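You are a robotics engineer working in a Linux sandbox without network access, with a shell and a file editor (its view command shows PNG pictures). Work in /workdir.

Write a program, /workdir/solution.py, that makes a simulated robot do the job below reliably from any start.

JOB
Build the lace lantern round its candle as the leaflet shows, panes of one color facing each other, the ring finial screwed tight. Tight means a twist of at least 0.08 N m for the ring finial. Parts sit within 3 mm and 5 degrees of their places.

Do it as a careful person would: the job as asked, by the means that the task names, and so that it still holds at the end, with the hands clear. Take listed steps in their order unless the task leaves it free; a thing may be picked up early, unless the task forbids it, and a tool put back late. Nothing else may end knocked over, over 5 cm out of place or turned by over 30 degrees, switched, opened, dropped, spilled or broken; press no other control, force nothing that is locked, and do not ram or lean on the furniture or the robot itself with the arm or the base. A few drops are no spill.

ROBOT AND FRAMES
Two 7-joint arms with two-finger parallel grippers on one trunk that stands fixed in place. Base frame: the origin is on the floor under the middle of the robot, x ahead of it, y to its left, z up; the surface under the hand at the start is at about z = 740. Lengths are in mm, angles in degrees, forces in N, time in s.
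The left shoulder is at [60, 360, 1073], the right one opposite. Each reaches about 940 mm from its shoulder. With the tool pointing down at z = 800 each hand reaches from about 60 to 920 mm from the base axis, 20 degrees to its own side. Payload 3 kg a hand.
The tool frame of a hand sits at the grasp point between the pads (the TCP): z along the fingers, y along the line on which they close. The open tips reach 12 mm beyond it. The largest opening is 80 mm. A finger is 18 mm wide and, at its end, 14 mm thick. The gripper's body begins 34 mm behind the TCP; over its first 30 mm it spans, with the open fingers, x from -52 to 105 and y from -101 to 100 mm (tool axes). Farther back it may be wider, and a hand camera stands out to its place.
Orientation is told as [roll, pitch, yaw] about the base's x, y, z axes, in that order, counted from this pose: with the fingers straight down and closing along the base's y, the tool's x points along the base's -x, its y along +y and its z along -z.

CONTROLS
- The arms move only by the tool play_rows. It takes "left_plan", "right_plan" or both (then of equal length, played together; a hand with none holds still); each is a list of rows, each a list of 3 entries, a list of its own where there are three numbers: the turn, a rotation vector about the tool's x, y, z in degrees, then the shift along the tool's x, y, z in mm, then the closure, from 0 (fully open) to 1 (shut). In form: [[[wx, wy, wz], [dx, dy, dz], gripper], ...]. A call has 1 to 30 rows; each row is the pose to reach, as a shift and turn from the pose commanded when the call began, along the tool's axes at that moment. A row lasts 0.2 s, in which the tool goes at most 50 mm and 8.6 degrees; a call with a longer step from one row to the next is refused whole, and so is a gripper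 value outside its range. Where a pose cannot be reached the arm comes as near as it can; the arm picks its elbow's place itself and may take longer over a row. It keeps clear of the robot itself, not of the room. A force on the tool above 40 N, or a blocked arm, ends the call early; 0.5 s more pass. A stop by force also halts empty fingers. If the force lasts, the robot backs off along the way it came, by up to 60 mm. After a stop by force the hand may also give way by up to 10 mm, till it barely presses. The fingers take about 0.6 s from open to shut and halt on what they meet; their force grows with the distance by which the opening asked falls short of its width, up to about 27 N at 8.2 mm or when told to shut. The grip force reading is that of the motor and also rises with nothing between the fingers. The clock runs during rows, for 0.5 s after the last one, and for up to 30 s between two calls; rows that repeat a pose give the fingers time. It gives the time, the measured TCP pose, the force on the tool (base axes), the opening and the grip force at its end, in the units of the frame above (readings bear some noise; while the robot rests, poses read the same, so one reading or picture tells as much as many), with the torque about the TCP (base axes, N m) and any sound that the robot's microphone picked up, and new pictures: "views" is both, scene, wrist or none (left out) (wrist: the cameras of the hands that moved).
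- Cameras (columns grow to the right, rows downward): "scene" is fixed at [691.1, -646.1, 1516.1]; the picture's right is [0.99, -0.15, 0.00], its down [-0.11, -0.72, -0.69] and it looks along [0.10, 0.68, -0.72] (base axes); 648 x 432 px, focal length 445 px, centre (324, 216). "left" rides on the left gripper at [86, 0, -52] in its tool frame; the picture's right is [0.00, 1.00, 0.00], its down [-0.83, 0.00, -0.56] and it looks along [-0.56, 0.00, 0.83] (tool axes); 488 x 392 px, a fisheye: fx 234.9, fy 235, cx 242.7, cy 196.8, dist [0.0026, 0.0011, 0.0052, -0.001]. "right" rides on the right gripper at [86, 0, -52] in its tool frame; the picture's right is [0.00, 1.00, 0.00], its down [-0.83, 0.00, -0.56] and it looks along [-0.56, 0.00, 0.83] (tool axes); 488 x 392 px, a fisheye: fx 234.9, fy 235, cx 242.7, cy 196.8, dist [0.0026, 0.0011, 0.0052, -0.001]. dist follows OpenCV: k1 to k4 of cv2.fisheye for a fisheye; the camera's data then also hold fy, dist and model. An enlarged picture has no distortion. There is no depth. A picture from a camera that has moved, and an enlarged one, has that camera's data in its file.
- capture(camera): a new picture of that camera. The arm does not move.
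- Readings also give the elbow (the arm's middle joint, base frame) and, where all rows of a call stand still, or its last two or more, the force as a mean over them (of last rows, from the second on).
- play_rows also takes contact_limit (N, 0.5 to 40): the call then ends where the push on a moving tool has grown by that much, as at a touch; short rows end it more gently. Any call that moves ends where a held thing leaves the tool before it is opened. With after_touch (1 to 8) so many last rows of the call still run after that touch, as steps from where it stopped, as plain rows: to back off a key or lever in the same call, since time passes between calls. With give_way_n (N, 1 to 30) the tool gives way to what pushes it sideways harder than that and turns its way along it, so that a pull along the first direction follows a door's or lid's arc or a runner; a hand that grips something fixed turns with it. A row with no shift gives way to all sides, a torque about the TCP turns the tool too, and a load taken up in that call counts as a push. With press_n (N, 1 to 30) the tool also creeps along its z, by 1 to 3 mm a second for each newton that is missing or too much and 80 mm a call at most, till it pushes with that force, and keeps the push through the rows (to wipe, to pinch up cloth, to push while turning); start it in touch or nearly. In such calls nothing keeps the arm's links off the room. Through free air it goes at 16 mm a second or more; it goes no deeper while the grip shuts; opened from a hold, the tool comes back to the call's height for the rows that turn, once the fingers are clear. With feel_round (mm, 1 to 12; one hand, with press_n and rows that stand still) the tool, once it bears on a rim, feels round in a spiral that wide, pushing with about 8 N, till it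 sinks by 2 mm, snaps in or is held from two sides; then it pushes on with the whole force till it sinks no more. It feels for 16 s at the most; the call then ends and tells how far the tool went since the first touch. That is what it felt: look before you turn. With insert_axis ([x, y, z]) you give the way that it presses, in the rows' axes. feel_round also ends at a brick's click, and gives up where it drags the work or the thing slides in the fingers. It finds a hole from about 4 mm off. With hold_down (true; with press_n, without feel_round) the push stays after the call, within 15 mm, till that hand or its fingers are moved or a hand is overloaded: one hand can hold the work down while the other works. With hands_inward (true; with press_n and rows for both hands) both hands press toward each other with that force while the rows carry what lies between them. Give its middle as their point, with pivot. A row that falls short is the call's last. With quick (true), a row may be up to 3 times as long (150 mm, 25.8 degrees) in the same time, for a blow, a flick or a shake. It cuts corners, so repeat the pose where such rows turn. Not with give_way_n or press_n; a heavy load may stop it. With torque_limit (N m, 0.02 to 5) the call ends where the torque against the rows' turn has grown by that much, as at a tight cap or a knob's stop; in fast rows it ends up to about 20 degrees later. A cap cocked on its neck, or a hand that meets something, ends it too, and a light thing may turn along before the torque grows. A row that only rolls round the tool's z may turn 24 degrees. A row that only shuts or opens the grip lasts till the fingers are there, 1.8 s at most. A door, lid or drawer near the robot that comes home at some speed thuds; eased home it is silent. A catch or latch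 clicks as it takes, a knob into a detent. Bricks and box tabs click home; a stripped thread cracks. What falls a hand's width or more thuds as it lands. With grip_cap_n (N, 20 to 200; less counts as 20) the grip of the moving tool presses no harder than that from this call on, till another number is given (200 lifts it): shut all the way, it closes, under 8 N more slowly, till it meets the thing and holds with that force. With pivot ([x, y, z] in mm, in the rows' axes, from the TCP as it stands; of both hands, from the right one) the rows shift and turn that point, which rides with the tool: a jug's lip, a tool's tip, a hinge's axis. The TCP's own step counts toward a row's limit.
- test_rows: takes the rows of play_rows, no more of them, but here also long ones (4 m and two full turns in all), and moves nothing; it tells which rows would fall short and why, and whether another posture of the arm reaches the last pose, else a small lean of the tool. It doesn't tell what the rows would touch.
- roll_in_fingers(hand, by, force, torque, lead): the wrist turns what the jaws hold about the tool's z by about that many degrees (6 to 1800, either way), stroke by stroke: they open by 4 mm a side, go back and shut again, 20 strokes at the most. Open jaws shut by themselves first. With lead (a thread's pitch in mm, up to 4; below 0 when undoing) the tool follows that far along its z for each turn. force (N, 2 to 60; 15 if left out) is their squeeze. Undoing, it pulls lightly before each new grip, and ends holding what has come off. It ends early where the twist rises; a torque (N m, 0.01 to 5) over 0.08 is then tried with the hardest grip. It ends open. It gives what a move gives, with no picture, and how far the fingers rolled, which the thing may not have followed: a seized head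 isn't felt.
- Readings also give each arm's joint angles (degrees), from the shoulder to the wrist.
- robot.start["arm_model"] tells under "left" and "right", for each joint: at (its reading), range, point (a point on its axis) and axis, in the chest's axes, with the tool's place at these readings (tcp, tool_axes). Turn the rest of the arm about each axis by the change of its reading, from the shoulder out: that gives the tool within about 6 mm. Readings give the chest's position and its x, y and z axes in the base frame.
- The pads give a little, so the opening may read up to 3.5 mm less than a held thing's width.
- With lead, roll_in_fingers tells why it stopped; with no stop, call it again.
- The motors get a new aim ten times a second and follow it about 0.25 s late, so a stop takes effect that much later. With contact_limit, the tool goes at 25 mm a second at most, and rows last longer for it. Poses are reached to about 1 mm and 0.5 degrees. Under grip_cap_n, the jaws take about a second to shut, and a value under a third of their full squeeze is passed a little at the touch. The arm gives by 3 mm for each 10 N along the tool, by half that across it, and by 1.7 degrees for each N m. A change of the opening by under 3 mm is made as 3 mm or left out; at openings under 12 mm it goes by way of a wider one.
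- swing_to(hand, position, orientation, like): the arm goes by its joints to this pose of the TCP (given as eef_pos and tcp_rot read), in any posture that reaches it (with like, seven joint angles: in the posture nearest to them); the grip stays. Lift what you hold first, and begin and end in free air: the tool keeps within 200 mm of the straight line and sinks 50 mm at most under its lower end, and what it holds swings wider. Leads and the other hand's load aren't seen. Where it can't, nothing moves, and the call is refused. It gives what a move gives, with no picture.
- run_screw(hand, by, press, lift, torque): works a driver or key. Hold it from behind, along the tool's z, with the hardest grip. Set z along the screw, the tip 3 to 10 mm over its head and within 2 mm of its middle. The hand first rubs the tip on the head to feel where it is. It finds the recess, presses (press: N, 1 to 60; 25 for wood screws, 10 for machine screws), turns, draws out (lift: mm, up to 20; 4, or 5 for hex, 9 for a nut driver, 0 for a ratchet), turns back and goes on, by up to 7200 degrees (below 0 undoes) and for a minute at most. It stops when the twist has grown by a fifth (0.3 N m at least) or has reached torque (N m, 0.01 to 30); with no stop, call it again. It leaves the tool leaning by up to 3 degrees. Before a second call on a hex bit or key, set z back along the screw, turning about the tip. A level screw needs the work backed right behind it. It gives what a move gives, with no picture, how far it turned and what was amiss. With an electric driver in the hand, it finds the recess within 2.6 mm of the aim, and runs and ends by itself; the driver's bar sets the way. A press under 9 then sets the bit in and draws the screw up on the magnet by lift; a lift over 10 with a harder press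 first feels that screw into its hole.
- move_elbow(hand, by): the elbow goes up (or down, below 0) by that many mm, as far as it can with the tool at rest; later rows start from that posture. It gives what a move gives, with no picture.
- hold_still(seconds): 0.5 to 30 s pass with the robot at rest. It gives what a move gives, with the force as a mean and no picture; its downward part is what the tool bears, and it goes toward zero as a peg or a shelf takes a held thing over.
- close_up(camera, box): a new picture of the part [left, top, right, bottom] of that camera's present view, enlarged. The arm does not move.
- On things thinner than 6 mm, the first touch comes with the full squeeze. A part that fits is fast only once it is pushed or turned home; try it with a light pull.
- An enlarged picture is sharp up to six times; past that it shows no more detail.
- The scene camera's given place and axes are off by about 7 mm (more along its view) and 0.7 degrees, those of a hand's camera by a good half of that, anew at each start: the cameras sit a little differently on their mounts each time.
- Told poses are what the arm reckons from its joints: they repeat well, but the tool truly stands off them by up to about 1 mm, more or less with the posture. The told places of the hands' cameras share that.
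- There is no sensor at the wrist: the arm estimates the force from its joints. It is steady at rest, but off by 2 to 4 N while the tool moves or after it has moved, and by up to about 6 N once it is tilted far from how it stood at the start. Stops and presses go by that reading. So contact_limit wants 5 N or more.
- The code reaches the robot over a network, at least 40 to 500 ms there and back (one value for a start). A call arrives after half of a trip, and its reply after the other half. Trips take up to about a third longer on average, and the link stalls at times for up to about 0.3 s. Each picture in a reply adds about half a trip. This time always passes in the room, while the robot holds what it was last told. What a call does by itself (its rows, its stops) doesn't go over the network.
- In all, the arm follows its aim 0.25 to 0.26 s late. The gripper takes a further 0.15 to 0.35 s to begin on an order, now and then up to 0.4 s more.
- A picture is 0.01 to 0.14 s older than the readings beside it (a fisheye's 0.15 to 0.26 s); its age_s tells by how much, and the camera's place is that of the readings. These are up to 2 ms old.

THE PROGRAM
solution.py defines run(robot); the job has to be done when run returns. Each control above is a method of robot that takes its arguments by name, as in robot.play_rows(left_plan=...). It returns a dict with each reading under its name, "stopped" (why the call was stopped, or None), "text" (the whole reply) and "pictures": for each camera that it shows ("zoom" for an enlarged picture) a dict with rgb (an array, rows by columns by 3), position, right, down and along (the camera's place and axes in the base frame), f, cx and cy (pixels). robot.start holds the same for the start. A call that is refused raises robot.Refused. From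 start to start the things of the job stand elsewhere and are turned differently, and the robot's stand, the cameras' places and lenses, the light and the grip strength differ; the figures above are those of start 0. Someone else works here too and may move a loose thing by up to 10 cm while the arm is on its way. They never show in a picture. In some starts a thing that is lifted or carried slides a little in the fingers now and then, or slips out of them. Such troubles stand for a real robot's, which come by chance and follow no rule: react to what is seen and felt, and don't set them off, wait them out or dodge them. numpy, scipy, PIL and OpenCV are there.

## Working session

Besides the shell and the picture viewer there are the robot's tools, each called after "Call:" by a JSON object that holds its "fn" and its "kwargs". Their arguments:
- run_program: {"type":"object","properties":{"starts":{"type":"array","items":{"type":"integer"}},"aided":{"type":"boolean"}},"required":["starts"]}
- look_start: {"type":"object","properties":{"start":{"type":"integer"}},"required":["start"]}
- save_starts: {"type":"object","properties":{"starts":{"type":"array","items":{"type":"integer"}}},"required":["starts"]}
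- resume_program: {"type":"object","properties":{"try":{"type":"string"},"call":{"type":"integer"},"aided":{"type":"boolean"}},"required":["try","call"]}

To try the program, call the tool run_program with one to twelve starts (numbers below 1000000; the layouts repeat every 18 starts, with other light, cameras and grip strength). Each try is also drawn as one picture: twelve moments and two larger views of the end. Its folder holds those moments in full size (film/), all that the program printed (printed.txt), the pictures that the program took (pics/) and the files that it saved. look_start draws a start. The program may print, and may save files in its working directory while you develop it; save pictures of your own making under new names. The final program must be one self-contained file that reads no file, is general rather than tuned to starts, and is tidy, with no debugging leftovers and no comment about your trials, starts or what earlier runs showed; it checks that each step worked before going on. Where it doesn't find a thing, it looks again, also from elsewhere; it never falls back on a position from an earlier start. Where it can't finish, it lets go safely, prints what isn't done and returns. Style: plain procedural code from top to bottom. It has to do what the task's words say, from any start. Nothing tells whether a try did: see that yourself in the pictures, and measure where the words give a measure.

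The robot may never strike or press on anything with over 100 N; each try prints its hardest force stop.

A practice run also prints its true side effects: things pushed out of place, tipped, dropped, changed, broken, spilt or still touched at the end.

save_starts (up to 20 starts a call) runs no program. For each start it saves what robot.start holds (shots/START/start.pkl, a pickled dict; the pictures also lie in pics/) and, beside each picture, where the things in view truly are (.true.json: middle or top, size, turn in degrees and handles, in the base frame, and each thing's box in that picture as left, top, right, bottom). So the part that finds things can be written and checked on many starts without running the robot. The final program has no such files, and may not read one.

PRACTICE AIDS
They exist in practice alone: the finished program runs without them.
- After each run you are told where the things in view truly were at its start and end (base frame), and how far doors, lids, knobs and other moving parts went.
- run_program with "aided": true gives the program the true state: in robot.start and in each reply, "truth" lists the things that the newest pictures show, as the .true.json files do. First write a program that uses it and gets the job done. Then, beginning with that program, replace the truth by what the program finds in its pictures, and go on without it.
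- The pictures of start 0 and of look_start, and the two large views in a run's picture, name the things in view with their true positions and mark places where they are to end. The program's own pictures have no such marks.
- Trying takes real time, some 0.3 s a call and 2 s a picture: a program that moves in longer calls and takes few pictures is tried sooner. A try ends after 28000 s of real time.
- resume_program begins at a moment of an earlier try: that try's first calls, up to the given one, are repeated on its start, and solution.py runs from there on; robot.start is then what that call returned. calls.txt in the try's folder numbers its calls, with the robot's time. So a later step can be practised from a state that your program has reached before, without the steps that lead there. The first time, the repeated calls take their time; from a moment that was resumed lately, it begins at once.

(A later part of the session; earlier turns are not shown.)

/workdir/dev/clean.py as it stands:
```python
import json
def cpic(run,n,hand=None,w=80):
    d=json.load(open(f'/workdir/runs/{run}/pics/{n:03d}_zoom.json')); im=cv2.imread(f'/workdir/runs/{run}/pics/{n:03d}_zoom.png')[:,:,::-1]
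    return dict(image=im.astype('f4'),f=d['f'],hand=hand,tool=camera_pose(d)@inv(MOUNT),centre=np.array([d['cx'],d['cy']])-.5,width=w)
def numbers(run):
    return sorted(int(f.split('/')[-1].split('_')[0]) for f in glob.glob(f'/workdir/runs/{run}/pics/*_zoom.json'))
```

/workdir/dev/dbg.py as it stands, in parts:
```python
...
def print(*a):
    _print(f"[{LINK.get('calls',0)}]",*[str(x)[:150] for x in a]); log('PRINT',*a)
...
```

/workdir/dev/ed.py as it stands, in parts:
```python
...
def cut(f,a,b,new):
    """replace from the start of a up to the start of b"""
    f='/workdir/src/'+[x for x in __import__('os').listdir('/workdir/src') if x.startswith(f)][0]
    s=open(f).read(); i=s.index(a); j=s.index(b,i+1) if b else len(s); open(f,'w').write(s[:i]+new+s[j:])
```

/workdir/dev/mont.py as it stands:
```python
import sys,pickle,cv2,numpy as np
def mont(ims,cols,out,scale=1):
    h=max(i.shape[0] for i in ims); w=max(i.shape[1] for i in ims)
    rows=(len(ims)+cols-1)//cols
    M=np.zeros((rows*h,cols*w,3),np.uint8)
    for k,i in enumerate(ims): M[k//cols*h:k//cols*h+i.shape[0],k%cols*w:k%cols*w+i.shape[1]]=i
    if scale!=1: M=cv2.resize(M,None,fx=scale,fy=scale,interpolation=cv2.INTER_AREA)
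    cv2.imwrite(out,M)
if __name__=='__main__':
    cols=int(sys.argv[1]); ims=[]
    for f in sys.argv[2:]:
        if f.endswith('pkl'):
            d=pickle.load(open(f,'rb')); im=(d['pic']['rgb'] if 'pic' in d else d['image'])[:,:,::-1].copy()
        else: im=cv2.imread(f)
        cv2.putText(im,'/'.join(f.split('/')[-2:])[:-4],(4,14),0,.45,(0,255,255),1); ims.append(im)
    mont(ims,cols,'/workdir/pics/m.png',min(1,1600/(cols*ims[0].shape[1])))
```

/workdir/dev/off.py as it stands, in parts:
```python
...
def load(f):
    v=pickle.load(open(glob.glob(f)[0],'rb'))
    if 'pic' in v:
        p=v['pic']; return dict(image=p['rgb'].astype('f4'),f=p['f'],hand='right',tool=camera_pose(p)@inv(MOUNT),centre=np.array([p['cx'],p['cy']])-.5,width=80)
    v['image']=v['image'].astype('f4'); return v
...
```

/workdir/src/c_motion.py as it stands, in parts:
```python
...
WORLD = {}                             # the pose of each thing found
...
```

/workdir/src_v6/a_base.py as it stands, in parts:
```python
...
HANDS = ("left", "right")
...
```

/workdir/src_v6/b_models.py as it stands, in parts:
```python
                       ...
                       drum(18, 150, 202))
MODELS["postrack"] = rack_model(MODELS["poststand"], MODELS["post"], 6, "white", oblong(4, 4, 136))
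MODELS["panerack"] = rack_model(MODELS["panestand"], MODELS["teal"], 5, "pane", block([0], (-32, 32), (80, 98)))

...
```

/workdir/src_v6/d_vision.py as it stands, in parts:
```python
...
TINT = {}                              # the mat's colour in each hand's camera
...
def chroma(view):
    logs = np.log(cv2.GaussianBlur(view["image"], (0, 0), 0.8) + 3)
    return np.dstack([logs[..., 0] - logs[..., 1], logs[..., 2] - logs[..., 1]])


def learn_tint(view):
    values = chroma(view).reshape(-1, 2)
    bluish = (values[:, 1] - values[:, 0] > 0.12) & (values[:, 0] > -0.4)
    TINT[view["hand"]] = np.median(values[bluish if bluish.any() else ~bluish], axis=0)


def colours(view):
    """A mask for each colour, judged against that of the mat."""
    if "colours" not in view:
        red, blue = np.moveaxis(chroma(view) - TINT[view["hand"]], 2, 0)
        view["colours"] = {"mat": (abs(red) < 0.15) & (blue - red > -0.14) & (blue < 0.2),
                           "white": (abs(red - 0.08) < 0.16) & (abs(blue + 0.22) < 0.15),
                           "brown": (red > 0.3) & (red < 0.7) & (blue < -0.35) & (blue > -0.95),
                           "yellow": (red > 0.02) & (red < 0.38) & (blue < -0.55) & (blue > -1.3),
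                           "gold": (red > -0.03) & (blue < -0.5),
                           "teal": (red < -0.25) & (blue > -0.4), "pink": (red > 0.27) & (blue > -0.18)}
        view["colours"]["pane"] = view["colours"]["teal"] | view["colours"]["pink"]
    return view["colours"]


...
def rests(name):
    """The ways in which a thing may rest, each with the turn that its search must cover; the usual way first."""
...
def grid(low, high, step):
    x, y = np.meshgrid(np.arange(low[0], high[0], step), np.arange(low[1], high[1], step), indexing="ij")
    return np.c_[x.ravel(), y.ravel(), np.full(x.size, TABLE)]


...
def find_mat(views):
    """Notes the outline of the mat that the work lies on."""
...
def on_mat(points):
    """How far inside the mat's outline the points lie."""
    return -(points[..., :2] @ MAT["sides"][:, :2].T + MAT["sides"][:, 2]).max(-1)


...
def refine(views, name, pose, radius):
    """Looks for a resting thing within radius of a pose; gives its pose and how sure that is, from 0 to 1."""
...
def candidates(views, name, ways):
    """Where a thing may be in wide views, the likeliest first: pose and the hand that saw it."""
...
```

View /workdir/pics/m.png

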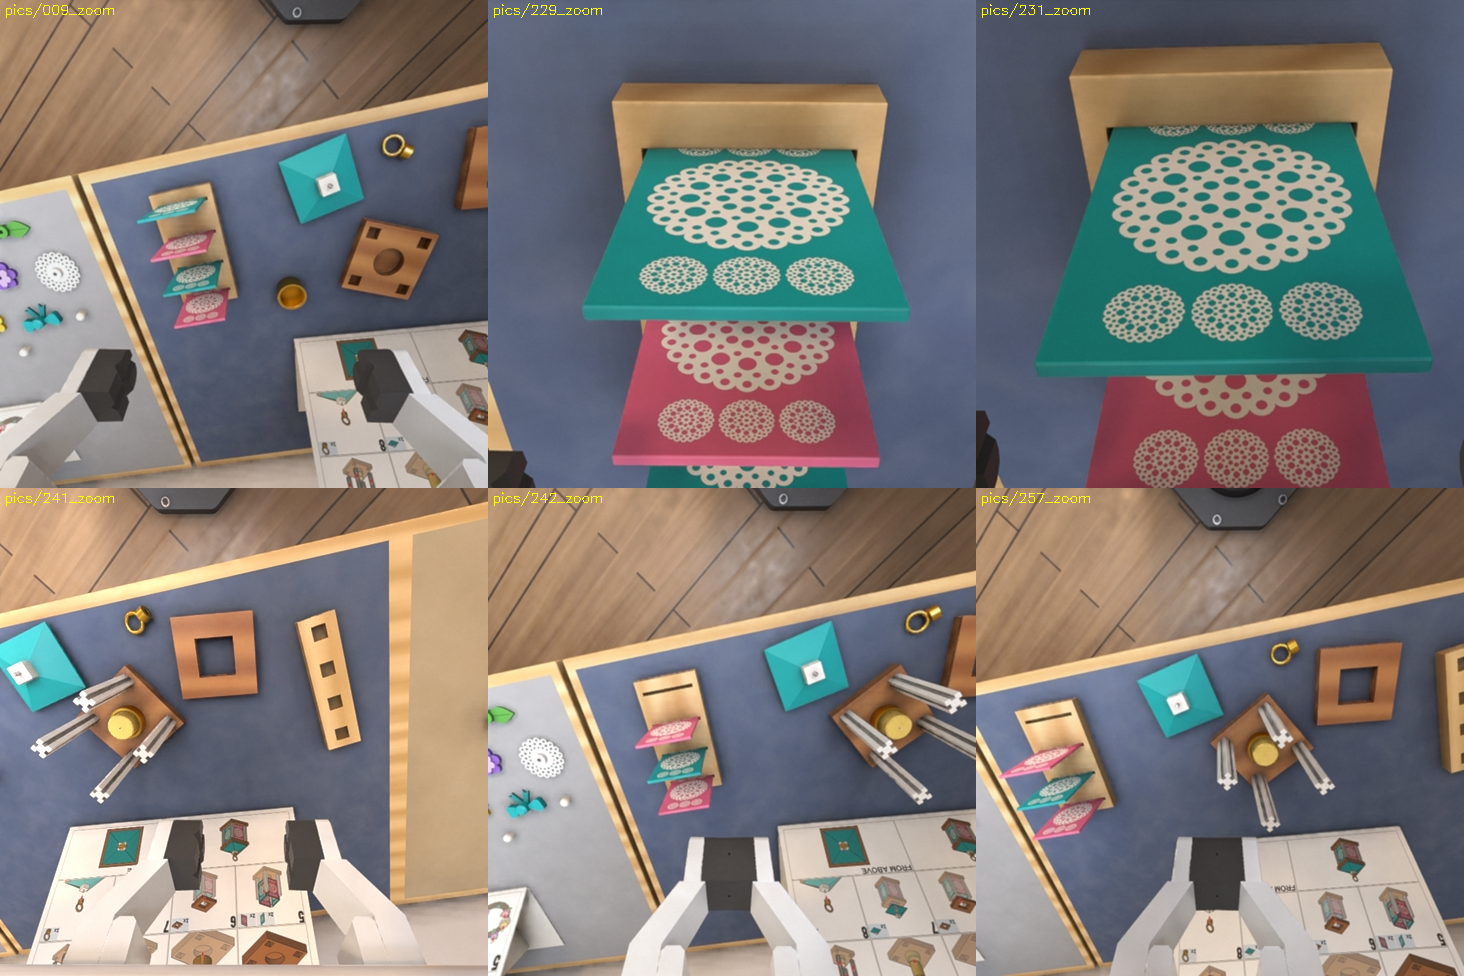

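```bash
cd /workdir; cp -r src src_v7; cat > /tmp/e.py <<'EOF'
exec(open('/workdir/dev/ed.py').read())
cut('d','def learn_tint(view):','def colours(view):','''def learn_tint(view):
    """Notes the colour of the mat, the bluest of the large areas in a wide view, whatever the camera's cast."""
    values = chroma(view).reshape(-1, 2)
    blueness = values[:, 1] - values[:, 0]
    tint = np.median(values[abs(blueness - np.percentile(blueness, 85)) < 0.02], axis=0)
    for _ in range(4):
        tint = np.median(values[(abs(values - tint).max(1) < 0.15) & (blueness > tint[1] - tint[0] - 0.12)], axis=0)
    TINT[view["hand"]] = tint


''')
EOF
cat dev/ed.py; python3 /tmp/e.py; grep -n -A12 "def learn_tint" src/d_vision.py
cat > /tmp/c.py <<'EOF'
exec(open('/workdir/dev/off.py').read()); exec(open('/workdir/dev/clean.py').read())
found=pickle.load(open('/workdir/dev/wides.pkl','rb'))
cells=grid((400,-800),(1200,800),4)
def old(view):
    values = chroma(view).reshape(-1, 2)
    bluish = (values[:, 1] - values[:, 0] > 0.12) & (values[:, 0] > -0.4)
    return np.median(values[bluish if bluish.any() else ~bluish], axis=0)
for s in sorted(found,key=lambda s:(s%18,s)):
    d,g=found[s]; out=f"{s%18:2d} {s:3d}"
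    for gain in ((1,1,1),(1.2,1,.85),(.85,1,1.15)):
        V=[cpic(d,g[h],h) for h in HANDS]
        for v in V: v['image']=np.clip(v['image']*np.float32(gain),0,255); learn_tint(v)
        find_mat(V); c=cells[on_mat(cells)>0]
        out+=f" | y {c[:,1].min():4.0f} {c[:,1].max():3.0f} x {c[:,0].min():3.0f} a {len(c)*16/1e4:4.1f}"
        if gain[0]==1: out+=' '+str(np.r_[[TINT[v['hand']]-old(v) for v in V]].ravel())
    print(out)
EOF
dev/py /tmp/c.py
```

```text
def sub(f,a,b,n=1):
    f='/workdir/src/'+[x for x in __import__('os').listdir('/workdir/src') if x.startswith(f)][0]
    s=open(f).read(); assert a in s,(f,a); open(f,'w').write(s.replace(a,b) if n==0 else s.replace(a,b,n))
def cut(f,a,b,new):
    """replace from the start of a up to the start of b"""
    f='/workdir/src/'+[x for x in __import__('os').listdir('/workdir/src') if x.startswith(f)][0]
    s=open(f).read(); i=s.index(a); j=s.index(b,i+1) if b else len(s); open(f,'w').write(s[:i]+new+s[j:])
213:def learn_tint(view):
214-    """Notes the colour of the mat, the bluest of the large areas in a wide view, whatever the camera's cast."""
215-    values = chroma(view).reshape(-1, 2)
216-    blueness = values[:, 1] - values[:, 0]
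217-    tint = np.median(values[abs(blueness - np.percentile(blueness, 85)) < 0.02], axis=0)
218-    for _ in range(4):
219-        tint = np.median(values[(abs(values - tint).max(1) < 0.15) & (blueness > tint[1] - tint[0] - 0.12)], axis=0)
220-    TINT[view["hand"]] = tint
221-
222-
223-def colours(view):
224-    """A mask for each colour, judged against that of the mat."""
225-    if "colours" not in view:
 0   0 | y -496 456 x 512 a 52.1 [ 0. -0.  0.  0.] | y -496 456 x 512 a 52.1 | y -496 456 x 512 a 52.1
 0  54 | y -500 464 x 508 a 53.4 [0. 0. 0. 0.] | y -500 464 x 508 a 53.4 | y -500 464 x 508 a 53.4
 0  72 | y -492 456 x 512 a 52.5 [ 0.   -0.01  0.    0.  ] | y -492 456 x 512 a 52.6 | y -492 456 x 512 a 52.5
 0 108 | y -496 460 x 512 a 52.8 [0. 0. 0. 0.] | y -496 460 x 512 a 52.8 | y -496 460 x 512 a 52.8
 1   1 | y -564 384 x 516 a 52.5 [-0. -0.  0.  0.] | y -564 384 x 516 a 52.5 | y -564 384 x 516 a 52.5
 1  37 | y -560 388 x 512 a 52.0 [-0. -0.  0.  0.] | y -560 388 x 512 a 52.0 | y -560 388 x 512 a 52.0
 1  55 | y -568 384 x 508 a 52.6 [ 0.01 -0.01  0.    0.  ] | y -568 384 x 508 a 52.6 | y -568 384 x 508 a 52.6
 1  73 | y -556 384 x 508 a 52.4 [-0. -0. -0.  0.] | y -556 384 x 508 a 52.4 | y -556 384 x 508 a 52.4
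 1 109 | y -560 388 x 516 a 52.3 [-0. -0.  0. -0.] | y -560 388 x 516 a 52.3 | y -560 388 x 516 a 52.3
 2   2 | y -564 388 x 508 a 53.0 [-0. -0.  0. -0.] | y -564 388 x 508 a 53.1 | y -564 388 x 508 a 53.1
 2  56 | y -556 380 x 504 a 52.2 [-0.  0. -0.  0.] | y -556 380 x 504 a 52.2 | y -556 380 x 504 a 52.2
 2  74 | y -568 388 x 516 a 52.6 [-0. -0.  0.  0.] | y -568 388 x 516 a 52.6 | y -568 388 x 516 a 52.6
 2 110 | y -564 384 x 512 a 52.5 [-0. -0.  0.  0.] | y -564 384 x 512 a 52.5 | y -564 384 x 512 a 52.5
 3  39 | y -560 384 x 508 a 52.4 [-0.  0.  0.  0.] | y -560 384 x 508 a 52.4 | y -560 384 x 508 a 52.4
 3  57 | y -564 380 x 512 a 52.2 [-0. -0.  0.  0.] | y -564 380 x 512 a 52.2 | y -564 380 x 512 a 52.2
 3  75 | y -552 392 x 508 a 51.8 [-0. -0.  0.  0.] | y -552 392 x 508 a 51.8 | y -552 392 x 508 a 51.8
 3 111 | y -560 384 x 512 a 52.6 [-0.  0. -0.  0.] | y -560 384 x 512 a 52.6 | y -560 384 x 512 a 52.5
 4  40 | y -560 384 x 508 a 52.1 [-0.  0.  0.  0.] | y -560 384 x 508 a 52.1 | y -560 384 x 508 a 52.1
 4  58 | y -552 380 x 508 a 51.9 [-0.  0.  0.  0.] | y -552 380 x 508 a 51.9 | y -552 380 x 508 a 51.9
 4  76 | y -564 392 x 512 a 52.7 [-0. -0.  0.  0.] | y -564 392 x 512 a 52.7 | y -564 392 x 512 a 52.7
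 4 112 | y -560 384 x 512 a 52.1 [-0. -0. -0.  0.] | y -560 384 x 512 a 52.1 | y -560 384 x 512 a 52.1
 5   5 | y -428 492 x 512 a 52.6 [ 0.  0. -0.  0.] | y -428 492 x 512 a 52.6 | y -428 492 x 512 a 52.6
 5  59 | y -416 524 x 516 a 51.8 [ 0.01 -0.02  0.    0.  ] | y -416 524 x 516 a 52.2 | y -416 524 x 516 a 51.8
 5  77 | y -424 504 x 512 a 51.1 [ 0. -0.  0.  0.] | y -424 504 x 512 a 51.2 | y -424 504 x 512 a 51.1
 5 113 | y -416 492 x 512 a 51.9 [0. 0. 0. 0.] | y -416 492 x 512 a 51.9 | y -416 492 x 512 a 51.9
 6  42 | y -488 452 x 512 a 51.8 [-0.  0. -0.  0.] | y -488 452 x 512 a 51.7 | y -488 452 x 512 a 51.8
 6  60 | y -496 448 x 508 a 51.9 [-0.  0.  0.  0.] | y -496 448 x 508 a 51.9 | y -496 448 x 508 a 51.9
 6  78 | y -492 440 x 508 a 52.0 [ 0.  0. -0.  0.] | y -492 440 x 508 a 52.0 | y -492 440 x 508 a 52.0
 6 114 | y -492 456 x 508 a 52.6 [ 0. -0.  0.  0.] | y -492 456 x 508 a 52.6 | y -492 456 x 508 a 52.5
 7  43 | y -484 452 x 512 a 51.8 [ 0.   -0.   -0.01  0.01] | y -484 452 x 512 a 51.8 | y -484 452 x 512 a 51.8
 7  61 | y -488 448 x 516 a 52.0 [ 0. -0.  0.  0.] | y -488 448 x 516 a 52.0 | y -488 448 x 516 a 52.0
 7  79 | y -500 452 x 520 a 52.5 [ 0.  0. -0.  0.] | y -500 452 x 520 a 52.5 | y -500 452 x 520 a 52.5
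 7 115 | y -496 456 x 508 a 52.6 [-0.  0.  0.  0.] | y -496 456 x 508 a 52.6 | y -496 456 x 508 a 52.6
 8  44 | y -464 456 x 476 a 54.1 [ 0. -0. -0.  0.] | y -464 456 x 476 a 54.1 | y -464 456 x 476 a 54.1
 8  62 | y -456 460 x 476 a 53.8 [ 0. -0.  0.  0.] | y -456 460 x 476 a 53.8 | y -456 460 x 476 a 53.8
 8  80 | y -456 460 x 480 a 53.4 [ 0. -0.  0.  0.] | y -456 460 x 480 a 53.4 | y -456 460 x 480 a 53.4
 8 116 | y -448 484 x 472 a 52.8 [ 0. -0.  0.  0.] | y -448 484 x 472 a 53.0 | y -448 484 x 472 a 52.8
 9  45 | y -576 388 x 508 a 53.5 [ 0. -0.  0.  0.] | y -576 388 x 508 a 53.5 | y -576 388 x 508 a 53.5
 9  63 | y -568 380 x 516 a 52.7 [-0. -0.  0.  0.] | y -568 380 x 516 a 52.7 | y -568 380 x 516 a 52.7
 9 117 | y -560 384 x 508 a 52.6 [ 0. -0.  0.  0.] | y -564 384 x 508 a 52.7 | y -560 384 x 508 a 52.6
10  46 | y -492 452 x 516 a 51.7 [ 0. -0.  0.  0.] | y -492 452 x 516 a 51.7 | y -492 452 x 516 a 51.7
10 100 | y -500 460 x 512 a 53.2 [ 0.  0. -0.  0.] | y -500 460 x 512 a 53.2 | y -500 460 x 512 a 53.2
10 118 | y -488 440 x 512 a 51.8 [0. 0. 0. 0.] | y -488 440 x 512 a 51.8 | y -488 440 x 512 a 51.8
11  11 | y -572 380 x 520 a 52.7 [-0. -0.  0.  0.] | y -572 380 x 520 a 52.7 | y -572 380 x 520 a 52.7
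11  47 | y -564 384 x 508 a 52.5 [-0. -0.  0.  0.] | y -564 384 x 508 a 52.5 | y -564 384 x 508 a 52.5
11 101 | y -560 388 x 504 a 52.7 [-0. -0. -0.  0.] | y -560 388 x 504 a 52.7 | y -560 388 x 504 a 52.7
11 119 | y -564 384 x 504 a 52.6 [-0. -0. -0.  0.] | y -564 384 x 504 a 52.6 | y -564 384 x 504 a 52.6
12  30 | y -348 572 x 516 a 47.6 [0. 0. 0. 0.] | y -348 572 x 516 a 50.2 | y -348 572 x 516 a 47.6
12  48 | y -352 572 x 512 a 48.4 [ 0. -0. -0.  0.] | y -352 572 x 512 a 48.4 | y -352 572 x 512 a 48.4
12 102 | y -352 572 x 520 a 48.1 [ 0. -0.  0.  0.] | y -352 572 x 520 a 50.9 | y -352 572 x 520 a 48.1
12 120 | y -348 564 x 512 a 46.5 [ 0.05 -0.05  0.    0.  ] | y -348 564 x 512 a 49.8 | y -348 564 x 512 a 46.4
13  13 | y -388 524 x 476 a 53.7 [-0.  0. -0.  0.] | y -388 524 x 476 a 53.7 | y -388 524 x 476 a 53.7
13  31 | y -384 540 x 476 a 53.4 [ 0.01 -0.01 -0.    0.  ] | y -388 540 x 476 a 54.3 | y -384 540 x 476 a 53.4
13  85 | y -380 572 x 472 a 55.0 [ 0.    0.   -0.01  0.01] | y -380 572 x 472 a 55.0 | y -380 572 x 472 a 55.0
13 103 | y -384 536 x 476 a 52.8 [-0.  0.  0.  0.] | y -384 536 x 476 a 52.8 | y -384 536 x 476 a 52.8
13 121 | y -392 536 x 476 a 53.2 [-0.  0. -0.  0.] | y -392 536 x 476 a 53.2 | y -392 536 x 476 a 53.2
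14  14 | y -624 316 x 516 a 52.4 [-0. -0.  0.  0.] | y -624 316 x 516 a 52.4 | y -624 316 x 516 a 52.4
14  32 | y -632 316 x 512 a 52.6 [ 0. -0. -0.  0.] | y -632 316 x 512 a 52.6 | y -632 316 x 512 a 52.6
14 104 | y -620 324 x 508 a 52.7 [-0. -0.  0.  0.] | y -620 324 x 508 a 52.7 | y -620 324 x 508 a 52.7
14 122 | y -628 312 x 512 a 52.2 [ 0. -0.  0.  0.] | y -628 312 x 512 a 52.2 | y -628 312 x 512 a 52.2
15  33 | y -448 448 x 480 a 52.1 [-0.  0. -0.  0.] | y -448 448 x 480 a 52.1 | y -448 448 x 480 a 52.1
15  51 | y -456 452 x 484 a 52.8 [ 0.  0. -0.  0.] | y -456 452 x 484 a 52.8 | y -456 452 x 484 a 52.8
15 105 | y -460 476 x 476 a 53.4 [ 0.   -0.   -0.01  0.01] | y -460 476 x 476 a 53.4 | y -460 476 x 476 a 53.4
15 123 | y -456 452 x 480 a 52.9 [ 0. -0.  0.  0.] | y -456 452 x 480 a 52.9 | y -456 452 x 480 a 52.9
16  34 | y -452 456 x 480 a 53.3 [ 0. -0.  0.  0.] | y -452 456 x 480 a 54.4 | y -452 456 x 480 a 53.3
16  88 | y -456 444 x 488 a 51.7 [ 0. -0. -0.  0.] | y -456 444 x 488 a 51.8 | y -456 444 x 488 a 51.7
16 106 | y -456 456 x 476 a 53.5 [ 0. -0.  0.  0.] | y -456 456 x 480 a 53.5 | y -456 456 x 476 a 53.5
17  17 | y -424 496 x 520 a 51.5 [-0.  0.  0.  0.] | y -424 496 x 520 a 51.5 | y -424 496 x 520 a 51.5
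17  35 | y -424 484 x 508 a 51.5 [0. 0. 0. 0.] | y -424 484 x 508 a 52.5 | y -424 484 x 508 a 51.5
17  53 | y -416 516 x 508 a 51.8 [0. 0. 0. 0.] | y -416 516 x 508 a 52.2 | y -416 516 x 508 a 51.8
17  89 | y -420 524 x 516 a 51.7 [ 0.  0. -0.  0.] | y -420 524 x 516 a 51.7 | y -420 524 x 516 a 51.7
17 107 | y -424 480 x 508 a 51.4 [-0.  0. -0.  0.] | y -428 480 x 508 a 51.4 | y -424 480 x 508 a 51.4
```

```bash
cd /workdir; cat > /tmp/d.py <<'EOF'
exec(open('/workdir/dev/off.py').read()); exec(open('/workdir/dev/clean.py').read())
found=pickle.load(open('/workdir/dev/wides.pkl','rb'))
for s in (120,59,31,102,55,72):
    d,g=found[s]; V=[cpic(d,g[h],h) for h in HANDS]; WORLD.clear()
    for v in V: learn_tint(v)
    find_mat(V); print(s,TINT)
    for name in ["plinth", "frame", "roof", "postrack", "panerack", "candle", "socket", "finial"]:
        C=candidates(V,name,rests(name)[:1])[:4]
        R=[refine([V[HANDS.index(h)]],name,p,9) for p,h in C]
        print('  ',name,[(p[:2,3].round().astype(int).tolist(),h[0],round(float(r[1]),2)) for (p,h),r in zip(C,R)])
        WORLD[name]=max(R,key=lambda r:r[1])[0]
EOF
time dev/py /tmp/d.py
```

```text
120 {'left': array([0.08, 0.12], dtype=float32), 'right': array([-0.09,  0.21], dtype=float32)}
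   plinth [([735, 55], 'r', 1.0), ([728, 60], 'r', 1.0), ([730, 67], 'l', 0.5), ([718, 67], 'r', 0.48)]
   frame [([637, 247], 'l', 0.55), ([643, 239], 'l', 0.54), ([618, 237], 'l', 0.25), ([632, 237], 'l', 0.54)]
   roof [([664, -81], 'r', 0.87), ([662, -68], 'l', 0.48), ([649, -72], 'l', 0.18), ([685, -59], 'r', 0.26)]
   postrack [([664, 380], 'l', 0.66), ([1049, -6], 'r', 0.27), ([1088, 7], 'r', 0.27), ([612, 361], 'l', 0.32)]
   panerack [([786, -201], 'r', 0.93), ([842, -194], 'r', 0.41), ([716, -210], 'r', 0.33), ([732, -211], 'r', 0.4)]
   candle [([756, 309], 'l', 0.89), ([741, 298], 'l', 0.18)]
   socket [([845, -32], 'r', 0.72), ([838, -19], 'l', 0.57), ([820, 1], 'l', 0.18), ([906, 555], 'l', 0.09)]
   finial [([595, 17], 'r', 0.74), ([591, 30], 'l', 0.53), ([591, 28], 'r', 0.37), ([606, 10], 'r', 0.38)]
59 {'left': array([0.  , 0.14], dtype=float32), 'right': array([-0.08,  0.19], dtype=float32)}
   plinth [([780, 17], 'r', 0.99), ([778, 25], 'l', 0.55), ([651, 177], 'l', 0.35), ([799, -1], 'r', 0.27)]
   frame [([648, 174], 'l', 0.62), ([660, 172], 'l', 0.38), ([637, 185], 'l', 0.15), ([673, 166], 'l', 0.12)]
   roof [([701, -84], 'r', 0.82), ([696, -74], 'l', 0.55), ([719, -68], 'r', 0.21), ([718, -58], 'l', 0.21)]
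   postrack [([675, 348], 'l', 0.77), ([727, 354], 'l', 0.4), ([623, 344], 'l', 0.39), ([1009, -122], 'r', 0.22)]
   panerack [([836, -277], 'r', 0.91), ([775, -254], 'r', 0.31), ([879, -302], 'r', 0.48), ([841, -269], 'r', 0.9)]
   candle [([786, 238], 'l', 0.93), ([840, 471], 'l', 0.14), ([871, -94], 'l', 0.09)]
   socket [([913, -128], 'l', 0.78), ([921, -137], 'r', 0.76), ([897, -140], 'r', 0.17), ([898, -129], 'l', 0.45)]
   finial [([633, -32], 'r', 0.51), ([631, -21], 'l', 0.51), ([627, -34], 'l', 0.35), ([626, -5], 'l', 0.36)]
31 {'left': array([0.02, 0.17], dtype=float32), 'right': array([-0.1 ,  0.23], dtype=float32)}
   plinth [([746, 93], 'l', 1.0), ([743, 90], 'r', 0.67), ([608, 210], 'l', 0.27), ([720, 99], 'l', 0.33)]
   frame [([606, 212], 'l', 0.88), ([594, 209], 'l', 0.88)]
   roof [([655, -88], 'r', 0.96), ([659, -86], 'l', 0.86), ([654, -59], 'r', 0.15), ([657, -51], 'l', 0.13)]
   postrack [([648, 360], 'l', 0.91), ([1029, 354], 'l', 0.21), ([1050, -43], 'r', 0.2), ([1011, -71], 'r', 0.19)]
   panerack [([780, -222], 'r', 0.95), ([718, -220], 'r', 0.3), ([830, -230], 'r', 0.49), ([772, -210], 'r', 0.58)]
   candle [([569, 38], 'r', 0.81), ([571, 54], 'l', 0.3)]
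   socket [([892, -104], 'l', 0.85), ([888, -107], 'r', 0.84), ([902, -102], 'r', 0.49), ([869, -123], 'r', 0.13)]
   finial [([815, -35], 'l', 0.75), ([811, -39], 'r', 0.74), ([812, -26], 'r', 0.39), ([830, -10], 'l', 0.36)]
102 {'left': array([-0.03,  0.16], dtype=float32), 'right': array([-0.06,  0.2 ], dtype=float32)}
   plinth [([737, 60], 'r', 1.0), ([744, 51], 'l', 0.65), ([719, 72], 'r', 0.5), ([739, 62], 'l', 0.6)]
   frame [([647, 241], 'l', 0.76), ([661, 221], 'l', 0.16), ([640, 250], 'l', 0.17), ([661, 232], 'l', 0.13)]
   roof [([666, -79], 'r', 0.87), ([672, -89], 'l', 0.7), ([656, -108], 'l', 0.21), ([682, -61], 'r', 0.23)]
   postrack [([674, 377], 'l', 0.71), ([725, 389], 'l', 0.39), ([1097, 12], 'r', 0.2), ([1042, 0], 'r', 0.2)]
   panerack [([787, -200], 'r', 0.78), ([844, -193], 'r', 0.36), ([732, -211], 'r', 0.36), ([792, -213], 'r', 0.31)]
   candle [([771, 304], 'l', 0.85), ([780, 310], 'l', 0.84), ([825, -16], 'l', 0.13)]
   socket [([858, -38], 'l', 0.83), ([850, -27], 'r', 0.82), ([837, -25], 'l', 0.16), ([831, -38], 'r', 0.14)]
   finial [([595, 22], 'r', 0.68), ([599, 17], 'l', 0.53), ([591, 32], 'r', 0.46), ([610, 7], 'l', 0.37)]
55 {'left': array([0.01, 0.14], dtype=float32), 'right': array([-0.04,  0.17], dtype=float32)}
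   plinth [([779, -77], 'l', 0.99), ([783, -80], 'r', 0.89), ([637, 37], 'l', 0.37), ([776, -59], 'l', 0.45)]
   frame [([639, 32], 'r', 0.89), ([636, 33], 'l', 0.85), ([628, 62], 'l', 0.21), ([558, 8], 'r', 0.2)]
   roof [([693, -285], 'r', 0.94), ([696, -312], 'r', 0.18), ([721, -282], 'r', 0.16), ([657, -294], 'r', 0.16)]
   postrack [([630, 157], 'l', 0.93), ([582, 176], 'l', 0.55), ([679, 139], 'l', 0.49), ([571, 180], 'l', 0.48)]
   panerack [([771, -417], 'r', 0.72), ([717, -428], 'r', 0.43), ([816, -407], 'r', 0.4), ([709, -419], 'r', 0.42)]
   candle [([897, 194], 'l', 0.88), ([894, 185], 'r', 0.38), ([785, 122], 'l', 0.23), ([813, -170], 'l', 0.09)]
   socket [([849, -222], 'r', 0.78), ([844, -218], 'l', 0.66), ([837, -221], 'r', 0.78)]
   finial [([814, 134], 'l', 0.67), ([821, 132], 'r', 0.67), ([809, 134], 'r', 0.47), ([795, 132], 'l', 0.39)]
72 {'left': array([-0.01,  0.14], dtype=float32), 'right': array([-0.09,  0.2 ], dtype=float32)}
   plinth [([772, -32], 'l', 0.9), ([768, -24], 'r', 0.75), ([779, -49], 'l', 0.39), ([640, 106], 'l', 0.28)]
   frame [([641, 103], 'l', 0.76), ([635, 111], 'r', 0.34), ([636, 120], 'l', 0.39), ([658, 31], 'r', 0.12)]
   roof [([685, -204], 'r', 0.8), ([681, -179], 'r', 0.18), ([654, -211], 'r', 0.18)]
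   postrack [([719, 251], 'l', 0.79), ([657, 250], 'l', 0.38), ([1037, 151], 'l', 0.2), ([1019, 150], 'l', 0.19)]
   panerack [([791, -342], 'r', 0.85), ([777, -338], 'r', 0.64), ([846, -355], 'r', 0.4), ([785, -354], 'r', 0.86)]
   candle [([792, 135], 'l', 0.9), ([789, 145], 'r', 0.69), ([780, 130], 'r', 0.53), ([777, 139], 'l', 0.61)]
   socket [([879, -214], 'r', 0.83), ([884, -221], 'l', 0.76), ([1075, -414], 'r', 0.1)]
   finial [([629, -48], 'l', 0.65), ([624, -36], 'r', 0.46), ([620, -48], 'r', 0.44), ([632, -35], 'l', 0.47)]
real	3m6.840s
user	3m16.019s
sys	0m0.408s
```

```bash
cd /workdir; ./mk.sh dev/dbg.py; timeout 250 python3 dev/mock.py 11 2>&1 | tail -4; P=0.04 timeout 300 python3 dev/mock.py 2 7 2>&1 | tail -12 | cut -c1-200; ./mk.sh; cat mk.sh; wc -l solution.py; awk 'length>120' solution.py | wc -l; python3 -c "import solution"; python3 -m pyflakes solution.py 2>&1 | head
```

```text
built
== layout 11
[385] The lantern is built and its finial is tight.
387 calls 16 s
[310] Setback with the post 2: the post 2 is not seen in its seat.
[364] Setback with the teal 0: the right hand was stopped on its way: force.
[420] Setback with the teal 1: the lantern is not where it stood.
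[457] Setback with the pink 1: the right hand was stopped on its way: the held thing left the tool.
[533] Setback with the roof: the fingers met something on their way to the roof.
[549] Setback with the roof: the fingers met something on their way to the roof.
  hunted roof err [  -8.  -211.    20.5] yaw 7.0 tilt 0.0/90
[677] Setback with the finial: the finial's ring was missed.
[708] Setback with the finial: the turning hand was stopped: the held thing left the tool.
  hunted finial err [-44.  -76.  201.7] yaw -39.5 tilt 0.0/90
[747] The lantern is built and its finial is tight.
748 calls 14 s
built
#!/bin/bash
cd /workdir; cat src/*.py "$@" > solution.py; python3 -m py_compile solution.py && echo built
2026 solution.py
0
python3.13: No module named pyflakes
```

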